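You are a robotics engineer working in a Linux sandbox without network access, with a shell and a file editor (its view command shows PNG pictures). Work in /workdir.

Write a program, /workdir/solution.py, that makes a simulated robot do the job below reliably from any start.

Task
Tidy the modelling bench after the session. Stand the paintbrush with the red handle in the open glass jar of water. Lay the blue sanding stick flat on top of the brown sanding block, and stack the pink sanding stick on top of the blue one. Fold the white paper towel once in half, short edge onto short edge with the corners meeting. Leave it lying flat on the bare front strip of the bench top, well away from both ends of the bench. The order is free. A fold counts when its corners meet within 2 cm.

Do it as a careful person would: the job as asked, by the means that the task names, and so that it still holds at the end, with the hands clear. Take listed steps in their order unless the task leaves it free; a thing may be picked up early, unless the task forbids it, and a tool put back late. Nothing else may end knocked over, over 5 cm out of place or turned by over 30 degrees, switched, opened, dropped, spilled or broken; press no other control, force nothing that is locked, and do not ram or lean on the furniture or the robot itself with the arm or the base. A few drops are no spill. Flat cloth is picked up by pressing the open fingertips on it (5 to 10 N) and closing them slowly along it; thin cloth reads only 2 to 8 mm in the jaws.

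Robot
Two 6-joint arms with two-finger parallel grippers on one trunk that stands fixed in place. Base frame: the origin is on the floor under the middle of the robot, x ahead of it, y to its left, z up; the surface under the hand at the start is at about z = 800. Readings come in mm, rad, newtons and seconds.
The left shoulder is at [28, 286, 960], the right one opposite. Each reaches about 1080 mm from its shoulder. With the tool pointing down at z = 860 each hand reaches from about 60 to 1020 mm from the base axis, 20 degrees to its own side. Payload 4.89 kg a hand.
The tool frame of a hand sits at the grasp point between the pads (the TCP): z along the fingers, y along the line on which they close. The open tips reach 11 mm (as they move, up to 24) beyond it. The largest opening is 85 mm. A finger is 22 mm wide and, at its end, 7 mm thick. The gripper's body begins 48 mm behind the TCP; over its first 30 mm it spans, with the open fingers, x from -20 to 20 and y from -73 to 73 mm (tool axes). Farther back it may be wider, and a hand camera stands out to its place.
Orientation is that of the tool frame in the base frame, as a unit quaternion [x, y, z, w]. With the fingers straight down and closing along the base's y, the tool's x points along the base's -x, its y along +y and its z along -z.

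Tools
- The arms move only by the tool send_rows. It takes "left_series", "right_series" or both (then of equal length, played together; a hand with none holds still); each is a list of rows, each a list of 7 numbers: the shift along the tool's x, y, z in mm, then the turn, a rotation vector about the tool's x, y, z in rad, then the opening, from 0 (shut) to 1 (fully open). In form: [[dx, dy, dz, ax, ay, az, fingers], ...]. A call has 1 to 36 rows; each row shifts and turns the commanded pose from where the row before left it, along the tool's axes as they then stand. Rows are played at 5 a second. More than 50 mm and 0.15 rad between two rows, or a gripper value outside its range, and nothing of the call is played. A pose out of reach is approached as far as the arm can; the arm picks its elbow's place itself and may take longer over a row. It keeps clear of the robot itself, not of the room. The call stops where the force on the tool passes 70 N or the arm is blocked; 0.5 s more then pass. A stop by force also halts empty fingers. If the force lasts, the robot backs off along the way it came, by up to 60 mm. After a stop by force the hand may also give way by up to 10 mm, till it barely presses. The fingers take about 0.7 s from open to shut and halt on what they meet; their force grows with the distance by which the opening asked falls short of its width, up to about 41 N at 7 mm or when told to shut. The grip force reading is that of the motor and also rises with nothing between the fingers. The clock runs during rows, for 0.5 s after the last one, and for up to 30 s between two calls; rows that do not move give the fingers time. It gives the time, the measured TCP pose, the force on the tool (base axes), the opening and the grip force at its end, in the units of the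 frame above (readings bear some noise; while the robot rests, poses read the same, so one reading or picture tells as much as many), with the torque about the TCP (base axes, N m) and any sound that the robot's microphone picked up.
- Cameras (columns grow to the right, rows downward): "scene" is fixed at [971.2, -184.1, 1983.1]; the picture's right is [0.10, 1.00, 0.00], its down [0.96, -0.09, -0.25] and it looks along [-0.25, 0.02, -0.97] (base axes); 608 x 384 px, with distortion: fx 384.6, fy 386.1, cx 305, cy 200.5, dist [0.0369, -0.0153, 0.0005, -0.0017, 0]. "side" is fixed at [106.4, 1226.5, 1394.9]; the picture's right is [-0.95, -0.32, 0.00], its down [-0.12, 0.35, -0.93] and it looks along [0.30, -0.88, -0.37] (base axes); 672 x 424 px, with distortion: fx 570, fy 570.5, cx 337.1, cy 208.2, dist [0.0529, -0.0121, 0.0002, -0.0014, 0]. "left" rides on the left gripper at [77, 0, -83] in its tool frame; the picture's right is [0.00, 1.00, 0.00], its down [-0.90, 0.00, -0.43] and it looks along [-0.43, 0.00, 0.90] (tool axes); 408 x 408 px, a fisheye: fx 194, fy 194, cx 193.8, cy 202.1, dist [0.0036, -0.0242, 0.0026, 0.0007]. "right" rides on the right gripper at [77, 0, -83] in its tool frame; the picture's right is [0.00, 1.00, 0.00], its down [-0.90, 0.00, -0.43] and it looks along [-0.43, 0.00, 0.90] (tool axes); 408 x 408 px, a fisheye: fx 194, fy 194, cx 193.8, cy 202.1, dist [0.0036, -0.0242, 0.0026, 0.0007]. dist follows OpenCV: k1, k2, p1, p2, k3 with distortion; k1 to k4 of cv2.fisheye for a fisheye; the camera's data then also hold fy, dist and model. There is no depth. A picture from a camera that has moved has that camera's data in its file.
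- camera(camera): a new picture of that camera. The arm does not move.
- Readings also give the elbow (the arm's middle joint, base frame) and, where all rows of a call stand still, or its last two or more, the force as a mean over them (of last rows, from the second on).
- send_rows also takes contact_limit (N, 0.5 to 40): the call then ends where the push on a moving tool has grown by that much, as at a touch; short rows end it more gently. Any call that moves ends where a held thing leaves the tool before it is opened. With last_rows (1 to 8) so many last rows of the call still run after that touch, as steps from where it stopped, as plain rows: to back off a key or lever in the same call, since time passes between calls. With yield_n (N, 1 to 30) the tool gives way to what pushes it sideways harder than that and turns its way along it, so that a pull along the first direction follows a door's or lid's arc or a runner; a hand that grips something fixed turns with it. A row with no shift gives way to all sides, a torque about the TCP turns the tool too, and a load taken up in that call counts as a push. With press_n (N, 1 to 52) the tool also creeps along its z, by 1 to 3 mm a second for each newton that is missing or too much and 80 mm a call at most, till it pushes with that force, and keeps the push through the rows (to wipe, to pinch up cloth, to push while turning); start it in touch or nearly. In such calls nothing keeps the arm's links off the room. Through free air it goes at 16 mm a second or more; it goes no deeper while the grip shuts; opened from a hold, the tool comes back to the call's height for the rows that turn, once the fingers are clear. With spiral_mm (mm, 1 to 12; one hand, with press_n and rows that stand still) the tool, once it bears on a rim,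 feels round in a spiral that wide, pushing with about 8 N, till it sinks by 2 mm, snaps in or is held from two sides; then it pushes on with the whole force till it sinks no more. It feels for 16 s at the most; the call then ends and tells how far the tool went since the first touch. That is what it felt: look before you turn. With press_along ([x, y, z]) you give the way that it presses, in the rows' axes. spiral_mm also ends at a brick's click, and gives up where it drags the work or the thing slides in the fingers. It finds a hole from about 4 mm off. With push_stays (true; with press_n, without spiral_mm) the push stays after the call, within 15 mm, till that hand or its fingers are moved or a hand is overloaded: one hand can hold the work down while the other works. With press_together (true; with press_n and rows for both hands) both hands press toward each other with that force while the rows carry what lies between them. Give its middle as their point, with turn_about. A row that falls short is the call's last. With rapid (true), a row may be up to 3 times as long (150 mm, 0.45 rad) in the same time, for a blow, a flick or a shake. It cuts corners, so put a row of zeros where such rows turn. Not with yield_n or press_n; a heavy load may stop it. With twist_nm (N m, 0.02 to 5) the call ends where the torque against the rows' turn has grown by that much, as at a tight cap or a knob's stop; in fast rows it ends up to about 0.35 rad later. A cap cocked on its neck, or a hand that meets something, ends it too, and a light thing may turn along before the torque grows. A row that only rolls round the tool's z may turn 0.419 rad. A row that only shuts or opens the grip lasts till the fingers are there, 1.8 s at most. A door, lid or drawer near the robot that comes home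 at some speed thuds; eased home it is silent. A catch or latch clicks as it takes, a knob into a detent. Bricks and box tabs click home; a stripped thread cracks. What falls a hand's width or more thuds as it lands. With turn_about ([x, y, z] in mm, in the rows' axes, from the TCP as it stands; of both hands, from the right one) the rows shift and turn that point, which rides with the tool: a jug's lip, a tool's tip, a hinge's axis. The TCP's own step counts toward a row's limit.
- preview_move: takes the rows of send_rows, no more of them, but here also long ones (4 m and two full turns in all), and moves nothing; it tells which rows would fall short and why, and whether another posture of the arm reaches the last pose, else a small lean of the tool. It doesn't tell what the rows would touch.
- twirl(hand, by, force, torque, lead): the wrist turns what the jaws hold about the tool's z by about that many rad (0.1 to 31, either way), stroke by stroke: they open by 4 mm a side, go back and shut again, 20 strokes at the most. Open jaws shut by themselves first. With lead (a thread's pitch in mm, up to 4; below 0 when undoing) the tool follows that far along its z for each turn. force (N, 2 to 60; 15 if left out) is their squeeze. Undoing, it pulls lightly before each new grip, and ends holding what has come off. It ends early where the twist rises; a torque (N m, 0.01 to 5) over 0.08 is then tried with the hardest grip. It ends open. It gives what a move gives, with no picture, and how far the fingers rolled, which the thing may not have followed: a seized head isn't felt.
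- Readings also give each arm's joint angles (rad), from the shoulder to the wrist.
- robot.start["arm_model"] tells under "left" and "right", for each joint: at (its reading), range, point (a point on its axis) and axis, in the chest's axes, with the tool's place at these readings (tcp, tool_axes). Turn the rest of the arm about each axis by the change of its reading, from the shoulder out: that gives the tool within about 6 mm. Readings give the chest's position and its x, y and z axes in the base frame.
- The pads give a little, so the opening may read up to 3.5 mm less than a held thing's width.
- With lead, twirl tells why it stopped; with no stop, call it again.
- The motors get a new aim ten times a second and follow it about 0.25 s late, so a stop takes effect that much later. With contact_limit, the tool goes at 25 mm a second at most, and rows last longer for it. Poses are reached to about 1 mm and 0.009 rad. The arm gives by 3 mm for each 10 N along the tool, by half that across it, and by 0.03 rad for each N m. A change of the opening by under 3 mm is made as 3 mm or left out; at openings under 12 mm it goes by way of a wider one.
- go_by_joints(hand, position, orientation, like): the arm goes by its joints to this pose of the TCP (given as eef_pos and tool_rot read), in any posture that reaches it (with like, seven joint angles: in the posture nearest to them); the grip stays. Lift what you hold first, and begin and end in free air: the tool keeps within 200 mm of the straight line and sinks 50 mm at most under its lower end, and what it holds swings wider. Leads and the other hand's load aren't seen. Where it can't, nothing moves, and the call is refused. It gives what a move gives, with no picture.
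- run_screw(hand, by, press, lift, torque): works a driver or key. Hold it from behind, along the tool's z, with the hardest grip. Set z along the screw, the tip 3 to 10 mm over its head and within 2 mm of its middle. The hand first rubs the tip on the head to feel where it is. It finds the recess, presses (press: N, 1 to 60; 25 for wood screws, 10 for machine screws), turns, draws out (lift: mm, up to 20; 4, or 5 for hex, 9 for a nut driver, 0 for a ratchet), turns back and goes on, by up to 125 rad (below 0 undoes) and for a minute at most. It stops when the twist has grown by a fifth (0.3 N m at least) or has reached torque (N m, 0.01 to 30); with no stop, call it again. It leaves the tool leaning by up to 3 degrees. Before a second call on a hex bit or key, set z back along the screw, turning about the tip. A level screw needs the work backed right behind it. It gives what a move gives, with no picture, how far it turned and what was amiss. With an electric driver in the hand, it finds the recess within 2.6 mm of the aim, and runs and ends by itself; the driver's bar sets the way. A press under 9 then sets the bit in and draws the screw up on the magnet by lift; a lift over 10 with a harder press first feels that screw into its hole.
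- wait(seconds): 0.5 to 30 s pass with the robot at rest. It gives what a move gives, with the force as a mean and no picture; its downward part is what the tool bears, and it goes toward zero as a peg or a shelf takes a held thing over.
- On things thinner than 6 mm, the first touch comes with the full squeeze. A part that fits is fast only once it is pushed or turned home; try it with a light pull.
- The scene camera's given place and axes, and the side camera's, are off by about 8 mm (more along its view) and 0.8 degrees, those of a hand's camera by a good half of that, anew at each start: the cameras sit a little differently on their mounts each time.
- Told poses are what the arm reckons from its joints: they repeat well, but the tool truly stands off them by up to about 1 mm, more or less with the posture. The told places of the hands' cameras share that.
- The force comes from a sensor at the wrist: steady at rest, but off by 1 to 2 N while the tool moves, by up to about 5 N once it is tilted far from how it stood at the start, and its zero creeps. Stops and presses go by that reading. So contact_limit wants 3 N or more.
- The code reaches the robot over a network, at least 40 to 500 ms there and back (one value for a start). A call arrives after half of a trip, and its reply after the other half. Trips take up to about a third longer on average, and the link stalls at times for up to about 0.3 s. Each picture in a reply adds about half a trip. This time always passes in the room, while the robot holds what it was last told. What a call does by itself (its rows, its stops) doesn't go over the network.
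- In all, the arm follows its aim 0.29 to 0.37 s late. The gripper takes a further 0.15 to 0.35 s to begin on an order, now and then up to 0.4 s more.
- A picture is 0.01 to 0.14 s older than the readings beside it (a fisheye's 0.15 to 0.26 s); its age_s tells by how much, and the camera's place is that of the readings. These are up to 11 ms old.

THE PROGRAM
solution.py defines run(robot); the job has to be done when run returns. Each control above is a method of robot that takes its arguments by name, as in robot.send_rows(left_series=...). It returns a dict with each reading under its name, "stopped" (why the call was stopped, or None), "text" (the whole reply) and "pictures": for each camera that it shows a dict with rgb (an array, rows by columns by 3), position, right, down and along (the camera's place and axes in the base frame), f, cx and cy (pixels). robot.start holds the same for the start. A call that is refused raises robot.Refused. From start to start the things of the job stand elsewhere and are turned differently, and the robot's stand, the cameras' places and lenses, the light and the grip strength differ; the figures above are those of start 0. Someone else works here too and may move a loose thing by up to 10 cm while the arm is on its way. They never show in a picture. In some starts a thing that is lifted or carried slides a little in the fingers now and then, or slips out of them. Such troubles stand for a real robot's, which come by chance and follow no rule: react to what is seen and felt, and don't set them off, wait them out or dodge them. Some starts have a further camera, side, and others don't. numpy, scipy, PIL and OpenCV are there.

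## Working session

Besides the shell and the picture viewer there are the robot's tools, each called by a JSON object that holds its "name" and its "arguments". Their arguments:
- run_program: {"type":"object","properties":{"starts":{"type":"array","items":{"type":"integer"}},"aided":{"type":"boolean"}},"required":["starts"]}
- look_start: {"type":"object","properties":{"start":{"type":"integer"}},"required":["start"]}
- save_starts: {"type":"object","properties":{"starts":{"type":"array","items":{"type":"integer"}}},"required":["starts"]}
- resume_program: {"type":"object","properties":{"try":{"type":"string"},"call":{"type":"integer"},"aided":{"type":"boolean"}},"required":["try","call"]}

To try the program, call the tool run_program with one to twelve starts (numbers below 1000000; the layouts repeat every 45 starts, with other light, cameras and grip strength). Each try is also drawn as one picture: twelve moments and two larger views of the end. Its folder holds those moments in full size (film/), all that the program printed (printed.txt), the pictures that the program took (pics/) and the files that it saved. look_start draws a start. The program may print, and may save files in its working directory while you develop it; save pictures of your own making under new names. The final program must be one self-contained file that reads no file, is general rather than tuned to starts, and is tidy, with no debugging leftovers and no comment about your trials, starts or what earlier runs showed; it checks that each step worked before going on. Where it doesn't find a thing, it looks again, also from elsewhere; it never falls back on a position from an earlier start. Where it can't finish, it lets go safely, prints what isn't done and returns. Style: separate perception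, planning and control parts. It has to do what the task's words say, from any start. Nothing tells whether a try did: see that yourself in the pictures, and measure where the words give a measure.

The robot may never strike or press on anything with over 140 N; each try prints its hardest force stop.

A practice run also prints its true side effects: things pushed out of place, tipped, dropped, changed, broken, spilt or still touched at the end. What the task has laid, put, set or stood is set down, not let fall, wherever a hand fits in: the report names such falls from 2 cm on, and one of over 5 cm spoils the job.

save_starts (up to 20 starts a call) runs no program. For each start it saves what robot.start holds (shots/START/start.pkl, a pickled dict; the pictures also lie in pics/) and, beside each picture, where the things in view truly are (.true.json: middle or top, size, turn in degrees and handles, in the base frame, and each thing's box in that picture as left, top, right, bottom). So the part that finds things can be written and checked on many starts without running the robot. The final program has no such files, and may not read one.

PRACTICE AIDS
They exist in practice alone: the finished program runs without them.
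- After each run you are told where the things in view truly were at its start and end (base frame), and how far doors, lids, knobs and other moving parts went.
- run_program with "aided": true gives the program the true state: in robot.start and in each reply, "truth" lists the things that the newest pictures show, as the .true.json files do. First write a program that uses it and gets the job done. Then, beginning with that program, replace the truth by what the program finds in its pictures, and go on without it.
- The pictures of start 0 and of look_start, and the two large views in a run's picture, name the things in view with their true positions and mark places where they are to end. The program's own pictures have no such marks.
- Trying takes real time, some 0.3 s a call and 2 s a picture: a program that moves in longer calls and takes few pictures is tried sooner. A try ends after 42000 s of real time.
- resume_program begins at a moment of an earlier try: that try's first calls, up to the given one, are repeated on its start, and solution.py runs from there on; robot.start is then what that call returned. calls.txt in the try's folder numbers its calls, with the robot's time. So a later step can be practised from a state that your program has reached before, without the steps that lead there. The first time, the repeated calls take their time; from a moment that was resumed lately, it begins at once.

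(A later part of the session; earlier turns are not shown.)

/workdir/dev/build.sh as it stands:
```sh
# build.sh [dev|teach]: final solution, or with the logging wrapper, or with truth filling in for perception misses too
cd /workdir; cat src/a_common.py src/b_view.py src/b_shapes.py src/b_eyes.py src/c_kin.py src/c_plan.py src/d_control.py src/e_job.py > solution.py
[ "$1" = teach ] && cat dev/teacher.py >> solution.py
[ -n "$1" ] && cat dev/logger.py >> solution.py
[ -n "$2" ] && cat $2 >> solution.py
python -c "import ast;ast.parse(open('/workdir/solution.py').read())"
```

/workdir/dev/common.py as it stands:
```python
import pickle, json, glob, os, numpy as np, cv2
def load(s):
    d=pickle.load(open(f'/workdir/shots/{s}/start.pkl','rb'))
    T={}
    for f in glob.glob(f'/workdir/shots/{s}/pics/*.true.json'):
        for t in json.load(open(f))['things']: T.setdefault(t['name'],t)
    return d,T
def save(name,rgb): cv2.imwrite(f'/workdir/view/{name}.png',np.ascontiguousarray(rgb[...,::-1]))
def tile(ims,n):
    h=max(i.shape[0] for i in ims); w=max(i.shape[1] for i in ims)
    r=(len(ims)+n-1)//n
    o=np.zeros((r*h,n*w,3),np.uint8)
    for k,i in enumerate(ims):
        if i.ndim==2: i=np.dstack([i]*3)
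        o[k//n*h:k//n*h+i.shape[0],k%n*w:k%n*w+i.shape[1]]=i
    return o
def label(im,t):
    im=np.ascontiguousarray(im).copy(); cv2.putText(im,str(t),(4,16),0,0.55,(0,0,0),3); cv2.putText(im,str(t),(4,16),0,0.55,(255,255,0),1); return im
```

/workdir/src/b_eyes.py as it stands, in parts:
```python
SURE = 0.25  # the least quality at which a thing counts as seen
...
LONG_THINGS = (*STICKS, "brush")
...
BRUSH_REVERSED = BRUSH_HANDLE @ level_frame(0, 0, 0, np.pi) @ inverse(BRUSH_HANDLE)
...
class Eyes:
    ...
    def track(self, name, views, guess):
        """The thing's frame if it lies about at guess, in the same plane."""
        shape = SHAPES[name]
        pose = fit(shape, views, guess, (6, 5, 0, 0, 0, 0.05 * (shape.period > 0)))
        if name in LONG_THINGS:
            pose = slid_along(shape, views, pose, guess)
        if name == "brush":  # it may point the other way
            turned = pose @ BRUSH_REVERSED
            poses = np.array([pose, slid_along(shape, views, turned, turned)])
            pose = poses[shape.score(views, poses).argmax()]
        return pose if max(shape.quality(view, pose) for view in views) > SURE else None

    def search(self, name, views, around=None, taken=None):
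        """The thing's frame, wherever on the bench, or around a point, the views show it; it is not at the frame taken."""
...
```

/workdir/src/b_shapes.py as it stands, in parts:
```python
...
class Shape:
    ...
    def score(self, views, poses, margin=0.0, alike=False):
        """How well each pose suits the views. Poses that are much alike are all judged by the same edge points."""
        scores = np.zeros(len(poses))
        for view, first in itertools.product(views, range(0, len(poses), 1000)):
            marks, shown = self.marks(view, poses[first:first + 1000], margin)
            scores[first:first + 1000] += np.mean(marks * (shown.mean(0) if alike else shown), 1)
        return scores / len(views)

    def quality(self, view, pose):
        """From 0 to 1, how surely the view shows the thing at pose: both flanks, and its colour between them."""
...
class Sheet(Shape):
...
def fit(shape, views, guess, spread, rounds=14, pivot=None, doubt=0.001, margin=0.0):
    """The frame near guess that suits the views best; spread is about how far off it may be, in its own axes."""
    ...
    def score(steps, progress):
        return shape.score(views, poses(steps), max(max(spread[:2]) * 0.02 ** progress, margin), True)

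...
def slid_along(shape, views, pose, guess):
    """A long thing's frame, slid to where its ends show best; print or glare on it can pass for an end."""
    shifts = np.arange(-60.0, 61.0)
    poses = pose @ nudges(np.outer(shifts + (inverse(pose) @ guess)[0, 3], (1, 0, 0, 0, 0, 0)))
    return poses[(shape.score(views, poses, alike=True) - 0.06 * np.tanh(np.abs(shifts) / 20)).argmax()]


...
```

```bash
cd /workdir; cp src/b_eyes.py /tmp/b_eyes_v5a.py; python - <<'E'
p='src/b_eyes.py'; s=open(p).read()
old=s[s.index('        pose = fit(shape, views, guess, (6, 5, 0, 0, 0, 0.05 * (shape.period > 0)))'):s.index('        return pose if max(shape.quality(view, pose) for view in views) > SURE else None\n\n    def search')]
new='''
        def refined(start):
            fitted = fit(shape, views, start, (6, 5, 0, 0, 0, 0.05 * (shape.period > 0)))
            return slid_along(shape, views, fitted, start) if name in LONG_THINGS else fitted

        pose = refined(guess)
        if name == "brush":  # it may point the other way
            poses = np.array([pose, refined(pose @ BRUSH_REVERSED)])
            pose = poses[shape.score(views, poses).argmax()]
'''
s=s.replace(old,new); open(p,'w').write(s)
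E
sed -n '/def track/,/def search/p' src/b_eyes.py; sh dev/build.sh; cd dev; time python t84.py
```

```text
    def track(self, name, views, guess):
        """The thing's frame if it lies about at guess, in the same plane."""
        shape = SHAPES[name]

        def refined(start):
            fitted = fit(shape, views, start, (6, 5, 0, 0, 0, 0.05 * (shape.period > 0)))
            return slid_along(shape, views, fitted, start) if name in LONG_THINGS else fitted

        pose = refined(guess)
        if name == "brush":  # it may point the other way
            poses = np.array([pose, refined(pose @ BRUSH_REVERSED)])
            pose = poses[shape.score(views, poses).argmax()]
        return pose if max(shape.quality(view, pose) for view in views) > SURE else None

    def search(self, name, views, around=None, taken=None):
(np.False_, ('ok', 'none', 'ok', 'ok', 'rev', 'ok')) 1
(np.False_, ('ok', 'off', 'off', 'ok', 'off', 'off')) 1
(np.False_, ('ok', 'off', 'off', 'ok', 'off', 'ok')) 1
(np.False_, ('ok', 'off', 'off', 'ok', 'rev', 'off')) 1
(np.False_, ('ok', 'off', 'ok', 'ok', 'off', 'ok')) 1
(np.False_, ('ok', 'off', 'ok', 'ok', 'ok', 'off')) 1
(np.False_, ('ok', 'off', 'ok', 'ok', 'rev', 'ok')) 3
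(np.False_, ('ok', 'ok', 'off', 'ok', 'off', 'ok')) 1
(np.False_, ('ok', 'ok', 'off', 'ok', 'ok', 'ok')) 2
(np.False_, ('ok', 'ok', 'ok', 'ok', 'ok', 'off')) 3
(np.False_, ('ok', 'ok', 'ok', 'ok', 'ok', 'ok')) 166
(np.False_, ('ok', 'ok', 'ok', 'ok', 'rev', 'ok')) 4
(np.False_, ('ok', 'rev', 'ok', 'ok', 'rev', 'ok')) 1
(np.False_, ('rev', 'rev', 'off', 'ok', 'rev', 'off')) 1
(np.False_, ('rev', 'rev', 'rev', 'rev', 'rev', 'ok')) 1
(np.True_, ('ok', 'ok', 'ok', 'ok', 'ok', 'ok')) 24
015_right [-0.0, -1.0, -1.0]
119_right [2.0, 2.0, 2.0]
121_right [2.0, 2.0, 2.0]
055_right [0.39]
077_right [0.39]
098_right [0.39]
119_right [0.4]
real	0m54.687s
user	1m35.358s
sys	0m2.179s
```

```bash
cd /workdir; cat src/c_plan.py; cat dev/build.sh
```

```text
def other_hand(hand):
    return HANDS[1 - HANDS.index(hand)]


def backed_off(pose, distance):
    return shifted(pose, -pose[:3, 2] * distance)


class Handling:
    """How a long, thin thing is taken from the bench. A grasp is the tool's frame in the thing's frame."""

    def __init__(self, width, opening, squeeze, ends, floor, spare, choices):
        self.width, self.opening, self.squeeze, self.floor, self.spare = width, opening, squeeze, floor, spare
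        self.spine = np.array([(x, 0, floor + 4) for x in np.linspace(*ends, 9)])
        self.fingertips = np.array([(x, side * (opening / 2 + y), tip_reach(opening), 0)
                                    for x in (-9, 0, 9) for y in (3, 10) for side in (-1, 1)])
        self.costs = np.array([choice[0] for choice in choices])
        # The jaws may come down askew; shutting, they line the thing up.
        self.approaches = np.array([self.grasp(x, yaw + skew, lean) for _, x, yaw, skew, lean in choices])
        self.grasps = np.array([self.grasp(x, yaw, lean) for _, x, yaw, _, lean in choices])

    def grasp(self, x, yaw, lean):
        """The fingertips' lowest corners stay just above what the thing lies on."""
        height = self.floor + self.spare + FINGER_HALF_WIDTH * abs(np.sin(lean))
        return tool_at((x, 0, height), tool_axes(yaw, lean), self.width)

    def load(self, grasp):
        """Spheres in the tool's frame that cover the held thing."""
        return np.c_[apply(inverse(grasp), self.spine), np.full(len(self.spine), 10.0)]

    def crowding(self, thing, others):
        """For each approach, a cost if an open finger would come down on one of the other things' points."""
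        others = others[others[:, 2] > thing[2, 3] + self.floor + 0.5]
        tips = placed_spheres(thing @ self.approaches, self.fingertips)
        gaps = np.linalg.norm(tips[:, :, None, :2] - others[:, :2], axis=-1).min(2, initial=99)
        return np.clip(9 - gaps, 0, 6).sum(1) * 0.35


# Leaning the tool along a stick lengthens the arm's reach. Taken by its end, it has to point towards the camera.
STICK_HANDLING = Handling(STICK[1], 32.0, 11.0, (-STICK[0] / 2, STICK[0] / 2), 0.0, 1.0, [
    (abs(lean) * (4 if lean > 0 else 6) + abs(x) / 20 + 2 * (x < -30), x * np.cos(yaw), yaw, 0, lean)
    for yaw in (0, np.pi) for lean in (0, 0.15, 0.3, 0.45, -0.15, -0.3) for x in (0, 15, -15, 30, -30, -44, -57)])
# The brush is held behind its middle, the camera towards the bristles.
BRUSH_HANDLING = Handling(6.0, 26.0, 3.5, (-BRUSH_LENGTH, 0), -BRUSH_RADIUS, 0.1, [
    (abs(lean - 0.3) * 3 + min(abs(x + 110) / 12, 2) + abs(skew) * 6, x, 0, skew, lean)
    for lean in (0.3, 0, 0.5, -0.3) for x in (-110, -120, -132, -90, -60) for skew in (0, 0.2, -0.2)])
HANDLINGS = {"blue": STICK_HANDLING, "pink": STICK_HANDLING, "brush": BRUSH_HANDLING}
RELAY_COST = 2.5
SAFE_HEIGHT = 95.0
TIGHTEST = -5.0  # the least clearance at a goal; clearances are reckoned with a margin
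# The brush on its way into the jar: its tip's offset from the jar's axis, its tip's height, and its slant.
DIP_STAGES = [(0, JAR_HEIGHT + 35, 0.33), (0, JAR_HEIGHT + 13, 0.33), (0, JAR_HEIGHT - 5, 0.33),
              (12, 22, 0.36), (14, JAR_FLOOR + 3, 0.38)]


def top_points(name, pose):
    """Points that cover a thing's upper face."""
    if name == "brush":
        return apply(pose, [(x, 0, BRUSH_RADIUS) for x in np.linspace(-BRUSH_LENGTH, 0, 30)])
    size = {"block": BLOCK, "towel": TOWEL, "jar": (100, 100, JAR_HEIGHT)}.get(name, STICK)
    return apply(pose, footprint(size, 7.0) + UP * size[2])


def rests_on(stick, base, height, along, across):
    """Whether a stick lies level at this height above the frame base, within along and across of its middle."""
    x, y, z = (inverse(base) @ stick)[:3, 3]
    return abs(stick[2, 2]) > np.cos(0.1) and abs(z - height) < 4 and abs(x) < along and abs(y) < across


def stacked(upper, lower):
    """Whether one stick lies squarely on the other."""
    return rests_on(upper, lower, STICK[2], 25, 5) and abs(wrap(yaw_of(upper) - yaw_of(lower), np.pi)) < 0.12


def stands(brush):
    return brush[2, 0] < -0.6


def shift_between(a, b):
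    """How far a hand's width of a thing has gone from one frame to the other."""
    return apart(a, b) + 60 * abs(wrap(yaw_of(a) - yaw_of(b)))


def places_on_block(block):
    """(cost, frame) for a stick on the middle of the block, best along it."""
    top = raised(block, BLOCK[2])
    return [(abs(np.sin(yaw)) * 2, top @ level_frame(0, 0, 0, yaw)) for yaw in np.arange(24) * np.pi / 12]


def places_on_stick(stick):
    return [(0.0, raised(stick, STICK[2]) @ level_frame(0, 0, 0, yaw)) for yaw in (0, np.pi)]


PINCH_OPENING = 52.0
PINCH_INSET = 16.0   # from the towel's long edges
# The half that ends on top loses less length in the fold, and the towel creases slightly askew of the two pinches.
PINCH_AIM = level_frame(-2.0, 0, 0, 0.017)
# Each new pinch gathers more of the towel: how far its halves then hang, and how far its middle has crept along.
PINCHES = ((115.0, 0.0), (98.0, 3.0), (80.0, 5.0))
FOLD_RETREAT = (30.0, 0.0, 22.0)


def towel_grips(crease, height, opening=0.0, lean=0.0):
    """Each hand's pose with its fingertips above the frame crease, closing along its x, the camera outward."""
    poses = {}
    for hand, side in zip(HANDS, (1, -1)):
        axes = turn((0, lean, 0)) @ tool_axes(side * np.pi / 2)
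        poses[hand] = crease @ tool_at((0, side * (TOWEL[1] / 2 - PINCH_INSET), height), axes, opening)
    return poses


def fold_paths(place, hang):
    """Each hand's path that lays the towel, its halves hanging this far, down as a folded sheet around place.

    The ends are first dragged lightly over the bench until both trail, or one of them might roll under.
    """
    profile = (-185, -170, -35, 44), (hang + 12, hang + 1, hang - 16, 8)
    xs = np.interp(PATH_SHARES, (0, 1), (profile[0][0], profile[0][-1]))
    grips = [towel_grips(place @ frame((x, 0, 0)), np.interp(x, *profile), lean=0.7 * share) for x, share in zip(xs, PATH_SHARES)]
    return {hand: np.array([grip[hand] for grip in grips]) for hand in HANDS}


class Planner:
    """Chooses grasps, places and routes that the arms can reach and that keep clear of the room."""

    def __init__(self, start):
        chest = np.array(start["chest position"])
        self.arms = {hand: Arm(hand, start["arm_model"][hand], chest) for hand in HANDS}
        self.bench = None
        self.jar = None
        self.brush_in_jar = False
        self.variety = 0.0  # grows with each setback, so that the same choices are not made again
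        self.random = np.random.default_rng(0)

    def varied(self, costs):
        return costs + self.random.random(np.shape(costs)[-1]) * self.variety

    def home(self, hand):
        """Where a hand waits, clear of the other arm's work."""
        side = self.arms[hand].side
        return frame((400, side * 520, BENCH_Z + 270), tool_axes(np.pi + side * 0.3))

    # ---- room to move

    def can_follow(self, hand, track):
        """Whether the arm reaches the end of a track without having to wind its wrist round."""
        joints, slack, _ = self.arms[hand].solve(track)
        return slack[-1] > 0.025 and np.abs(np.diff(joints[:, 5])).max(initial=0) < 1.0

    def clearance(self, hand, poses, opening, load=None, other=None):
        """For each pose, how far arm and load stay from the room and from the other arm; far below zero out of reach."""
        poses = np.asarray(poses)
        arm = self.arms[hand]
        reached = arm.solve(poses)[1] > 0.01
        result = np.outer(np.where(reached, 1, -1), (1000.0, 1000.0))
        if not reached.any():
            return result
        wrist, forearm, rest = arm.spheres(poses[reached], opening)
        bulky = wrist[:, wrist[0, :, 3] > 12]
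        if load is not None:
            wrist = np.concatenate([wrist, placed_spheres(poses[reached], load)], 1)
        moving = np.concatenate([wrist, forearm], 1)
        result[reached, 0] = np.minimum.reduce([(self.room_distance(moving[..., :3]) - moving[..., 3]).min(1),
                                                (bulky[..., 2] - bulky[..., 3]).min(1) - BENCH_Z + 10, sphere_gap(wrist, rest)])
        if other is not None:
            others = other[reached] if other.ndim == 3 else other[None]
            their_arm = np.concatenate(self.arms[other_hand(hand)].spheres(others, FULL_OPENING), 1)
            result[reached, 1] = sphere_gap(moving[:, moving[0, :, 3] > 9], their_arm[:, their_arm[0, :, 3] > 12]) - 10
        return result

    def room_distance(self, points):
        distances = [box_distance(points, box) for box in STAND]
        if self.bench is not None:
            on_bench = apply(inverse(self.bench), points)
            distances += [box_distance(on_bench, box) for box in KEEP_OUT]
        if self.jar is not None:
            off = points - self.jar[:3, 3]
            beside = np.linalg.norm(off[..., :2], axis=-1)
            # The jar's place is known better than the furniture's, so it needs less margin.
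            distances.append(np.hypot(np.maximum(beside - JAR_RADIUS, 0), np.maximum(off[..., 2] - JAR_HEIGHT, 0)) + 6)
            if self.brush_in_jar:
                distances.append(np.hypot(np.maximum(beside - 90, 0), np.maximum(off[..., 2] - BRUSH_LENGTH, 0)))
        return np.minimum.reduce(distances)

    def penalty(self, hand, poses, opening):
        """For each pose, a cost of working there: nothing where there is room, endless where there is none."""
        poses = np.asarray(poses)
        flat = poses.reshape(-1, 4, 4)
        gap = self.clearance(hand, flat, opening, other=self.home(other_hand(hand))).min(1)
        joints, slack, _ = self.arms[hand].solve(flat)
        cost = np.maximum(0, 30 - gap) / 10 + np.maximum(0, 0.2 - slack) * 6 + np.maximum(0, 0.65 - joints[:, 2]) * 5
        return np.where((gap < 10) | (slack < 0.05) | (joints[:, 2] < 0.38), np.inf, cost).reshape(poses.shape[:-2])

    def visit_penalty(self, hand, poses, opening):
        """The penalty for coming down to each pose from above."""
        above = np.array(poses)
        above[..., 2, 3] += 75
        return np.maximum(self.penalty(hand, poses, opening), self.penalty(hand, above, opening))

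    def routes(self, starts, goals, opening, load=None):
        """Moves, each with the rows of one hand or both, that take the hands to their goals."""
        if len(goals) == 2:
            together = {hand: self.route(hand, starts[hand], goals[hand], opening) for hand in HANDS}
            rows = np.arange(max(map(len, together.values())))
            left, right = (track[np.minimum(rows, len(track) - 1)] for track in together.values())
            if self.clearance("left", left, opening, other=right)[:, 1].min() > TIGHTEST:
                return [together]
        for order in itertools.permutations(goals):
            poses, moves = dict(starts), []
            try:
                for hand in order:
                    moves.append({hand: self.route(hand, poses[hand], goals[hand], opening, load, poses[other_hand(hand)])})
                    poses[hand] = goals[hand]
                return moves
            except NoWay:
                continue
        raise NoWay("there is no free way for the " + " and the ".join(goals) + " hand")

    def route(self, hand, start, goal, opening, load=None, other=None):
        """The rows from start to goal: up to a safe height, across, and down."""
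        step = 45.0 if load is None else 35.0
        at_start, at_goal = self.clearance(hand, [start, goal], opening, load, other)
        needed = np.clip(np.minimum(at_start, np.maximum(at_goal, TIGHTEST)), -100, 15) - 3
        for across in self.crossings(hand, start, goal, opening, load):
            spin = self.arms[hand].solve(across)[0][:, 5]
            if np.abs(np.diff(spin)).max() > 1.0:
                continue
            legs = [blend(start, across[0]), across, blend(across[-1], goal)]
            if all(np.all(self.clearance(hand, leg, opening, load, other) >= needed) for leg in legs):
                moving = [leg for leg in legs if np.abs(leg - leg[0]).max() > 1e-3] or legs[:1]
                return np.concatenate([in_rows(leg, step) for leg in moving])
        raise NoWay(f"no free way for the {hand} hand")

    def crossings(self, hand, start, goal, opening, load):
        """Paths from above start to above goal, the best first. A load goes low over the bare strip if it can."""
        low_points = np.array([(0, 0, tip_reach(opening), 0)] if load is None else load)

        def lifted(path, extra, may_go_low=False):
            points = placed_spheres(path, low_points)[..., :3]
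            floor = self.carrying_height(points) if may_go_low else SAFE_HEIGHT
            height = path[:, 2, 3] + np.maximum(BENCH_Z + floor + extra - points[..., 2], 0).max(1)
            height = ndimage.uniform_filter1d(ndimage.maximum_filter1d(height, 5, mode="nearest"), 5, mode="nearest")
            return np.array([raised(pose, z - pose[2, 3]) for pose, z in zip(path, height)])

        def lane(x):
            return [np.r_[x, end[1:3, 3]] for end in (start, goal)]

        windings = (0, 1, -1)
        if load is not None and abs(start[1, 3] - goal[1, 3]) > 120:
            for x, winding in itertools.product((50, 0, 100), windings):
                yield lifted(blend(start, goal, lane(self.bench[0, 3] + x), winding), 0, True)
        for extra in (0, 55, 125):
            for winding in windings:
                yield lifted(blend(start, goal, (), winding), extra, load is not None)
            yield lifted(self.arms[hand].swing(start, goal), extra)
            for x, winding in itertools.product((480, 580), windings):
                yield lifted(blend(start, goal, lane(x), winding), extra)

    def carrying_height(self, points):
        """How high above the bench these points of a load have to be."""
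        on_bench = apply(inverse(self.bench), points)
        heights = np.where(on_bench[..., 0] < STRIP_HALF[0] + 20, 35.0, 62.0)
        # The jar gets a wide berth, since someone may have moved it.
        near_jar = self.jar is None or np.linalg.norm((points - self.jar[:3, 3])[..., :2], axis=-1) < 170
        return np.where(near_jar, SAFE_HEIGHT, heights)

    def viewpoint(self, hand, point, height, yaw=np.pi, earlier=()):
        """A pose from which the hand's camera looks down on point, its fingers out of the way, apart from earlier poses."""
        outward = unit((point - self.arms[hand].base) * (1, 1, 0))
        costs, poses = [], []
        swings = np.arange(-6, 6) * np.pi / 6
        for swing, lean, out, up in itertools.product(swings, (0, 0.25, 0.5), (0, -60, 60, -120, 120, -200), (0, 60)):
            camera_side = turn(UP * (yaw + swing))[:, 0]
            tip = np.r_[point[:2], BENCH_Z + height + up] + outward * out - camera_side * 25
            poses.append(tool_at(tip, tool_axes(yaw + swing, np.sign(camera_side @ outward) * lean)))
            baseline = min([90] + [apart(poses[-1] @ frame(CAMERA), pose @ frame(CAMERA)) for pose in earlier])
            costs.append(abs(swing) * 0.5 + lean * 2 + (abs(out) + up) / 60 + (90 - baseline) / 20)
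        costs = self.varied(costs + self.penalty(hand, poses, FULL_OPENING))
        if not np.isfinite(costs.min()):
            raise NoWay(f"no place for the {hand} hand to look from")
        return poses[costs.argmin()]

    # ---- errands: taking a thing from where it lies to where it belongs

    def errand(self, handling, thing, others, finish, relays):
        """(hand, approach, grasp, relay): the best way to take thing so that the errand can be finished.

        finish(hand, grasps) gives the cost of finishing with each grasp. Where it is better to lay the
        thing down first, on one of the (cost, frame) relays, and to take it anew, relay is that frame.
        """
        def by_hand(cost):
            return np.array([cost(hand) for hand in HANDS])

        def taking(place):
            return by_hand(lambda hand: self.visit_penalty(hand, place @ handling.approaches, handling.opening)) + handling.costs

        take = self.varied(taking(thing) + handling.crowding(thing, others))
        onward = by_hand(lambda hand: finish(hand, handling.grasps))
        best, chosen = take + onward, None
        for cost, relay in sorted(relays, key=lambda option: option[0]):
            if take.min() + RELAY_COST + cost + (onward + handling.costs).min() >= best.min():
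                break
            lay = by_hand(lambda hand: self.visit_penalty(hand, relay @ handling.grasps, handling.opening))
            total = take + lay + RELAY_COST + cost + (taking(relay) + onward).min()
            if total.min() < best.min():
                best, chosen = total, relay
        if not np.isfinite(best.min()):
            raise NoWay("no hand can take it there")
        hand, index = np.unravel_index(best.argmin(), best.shape)
        return HANDS[hand], handling.approaches[index], handling.grasps[index], chosen

    def relays(self, handling, side, others):
        """(cost, frame) of free places on the front strip, on this side (1: left), to lay a thing down."""
        places = []
        middle = frame(-handling.spine.mean(0) * (1, 0, 0) - UP * handling.floor)
        for x, y, yaw in itertools.product((0, 50, -50), (170, 230, 290, 360), np.arange(8) * np.pi / 4):
            place = self.bench @ level_frame(x, 50 + side * y, 0, yaw) @ middle
            spine = apply(place, handling.spine)
            free = np.linalg.norm(spine[:, None, :2] - others[:, :2], axis=-1).min(initial=99) > 45
            if free and np.abs(apply(inverse(self.bench), spine)[:, 0]).max() < STRIP_HALF[0] - 8:
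                places.append((abs(x) / 200 + (y - 170) / 200, place))
        return places

    def best_place(self, hand, handling, grasps, places):
        """For each grasp, the least cost of laying the thing on one of the (cost, frame) places, and that frame."""
        if not places:
            raise NoWay("there is no free place to lay it down")
        frames = np.array([place for _, place in places])
        costs = self.visit_penalty(hand, frames[None] @ np.asarray(grasps)[:, None], handling.opening)
        costs = costs + [cost for cost, _ in places]
        return costs.min(1), frames[costs.argmin(1)]

    def beside(self, hand, goal, width, load):
        """A pose above goal and a little aside, from where the camera sees a thing of this width past the held stick."""
        back = -unit(goal[:3, 0] * (1, 1, 0))
        poses = [shifted(goal, goal[:3, 1] * side * (width / 2 + 32) + back * away + UP * 55)
                 for away in (35, 0) for side in (1, -1)]
        poses.append(raised(goal, 70))
        tightness = np.maximum(0, 8 - self.clearance(hand, poses, STICK[1], load).min(1)) / 3
        return poses[self.varied(self.penalty(hand, poses, STICK[1]) + tightness + (0, 0, 1, 1, 9)).argmin()]

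    def fold_place(self, towel, others):
        """The frame on the front strip where the towel is best laid down folded: near, free and in both arms' reach."""
        costs, places = [], []
        for x, y in itertools.product((25, 10, -5), np.arange(-150, 151, 25)):
            place = level_frame(self.bench[0, 3] + x, y, BENCH_Z)
            covered = np.all(np.abs(apply(inverse(place), others) + (60, 0, 0)) < (140, TOWEL[1] / 2 + 15, 99), 1).any()
            reach = max(self.penalty(hand, [*path[::10], shifted(path[-1], FOLD_RETREAT)], 0.0).max()
                        for hand, path in fold_paths(place, PINCHES[0][0]).items())
            costs.append(reach + (25 - x) / 30 + abs(y - towel[1, 3]) / 150 + 10 * covered)
            places.append(place)
        if not np.isfinite(min(costs)):
            raise NoWay("there is no room to lay the towel down")
        return places[np.argmin(costs)]

    def dip_heading(self, hand, grasps):
        """For each grasp, the least cost of standing the brush in the jar, and the side to do it from."""
        towards_base = self.arms[hand].base - self.jar[:3, 3]
        swings = np.arange(-8, 8) * np.pi / 8
        headings = np.arctan2(towards_base[1], towards_base[0]) + swings
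        distinct, index = np.unique(grasps, axis=0, return_inverse=True)
        stages = np.array([[brush_in_jar(self.jar, heading, *DIP_STAGES[k]) for k in (0, -1)] for heading in headings])
        costs = self.penalty(hand, stages[None] @ distinct[:, None, None], BRUSH_HANDLING.opening).max(2)
        costs = self.varied(costs + np.abs(swings) * 0.3 + 3.0 * (hand == "left"))
        return costs.min(1)[index.ravel()], headings[costs.argmin(1)][index.ravel()]


# build.sh [dev|teach]: final solution, or with the logging wrapper, or with truth filling in for perception misses too
cd /workdir; cat src/a_common.py src/b_view.py src/b_shapes.py src/b_eyes.py src/c_kin.py src/c_plan.py src/d_control.py src/e_job.py > solution.py
[ "$1" = teach ] && cat dev/teacher.py >> solution.py
[ -n "$1" ] && cat dev/logger.py >> solution.py
[ -n "$2" ] && cat $2 >> solution.py
python -c "import ast;ast.parse(open('/workdir/solution.py').read())"
```

```bash
cd /workdir; sh dev/build.sh; cd dev; (timeout 500 python fake.py 33 38 43 2>&1 | tail -15); cd ..; sh dev/build.sh; cp solution.py versions/v5.py; python -m pyflakes solution.py 2>/dev/null | head
```

```text
33 1.9s sim 177s pics 40 blL piR brR The bench is tidy.
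38 1.9s sim 229s pics 45 blR piL piR brR The bench is tidy.
43 2.1s sim 206s pics 45 blL blR piR brR The bench is tidy.
```

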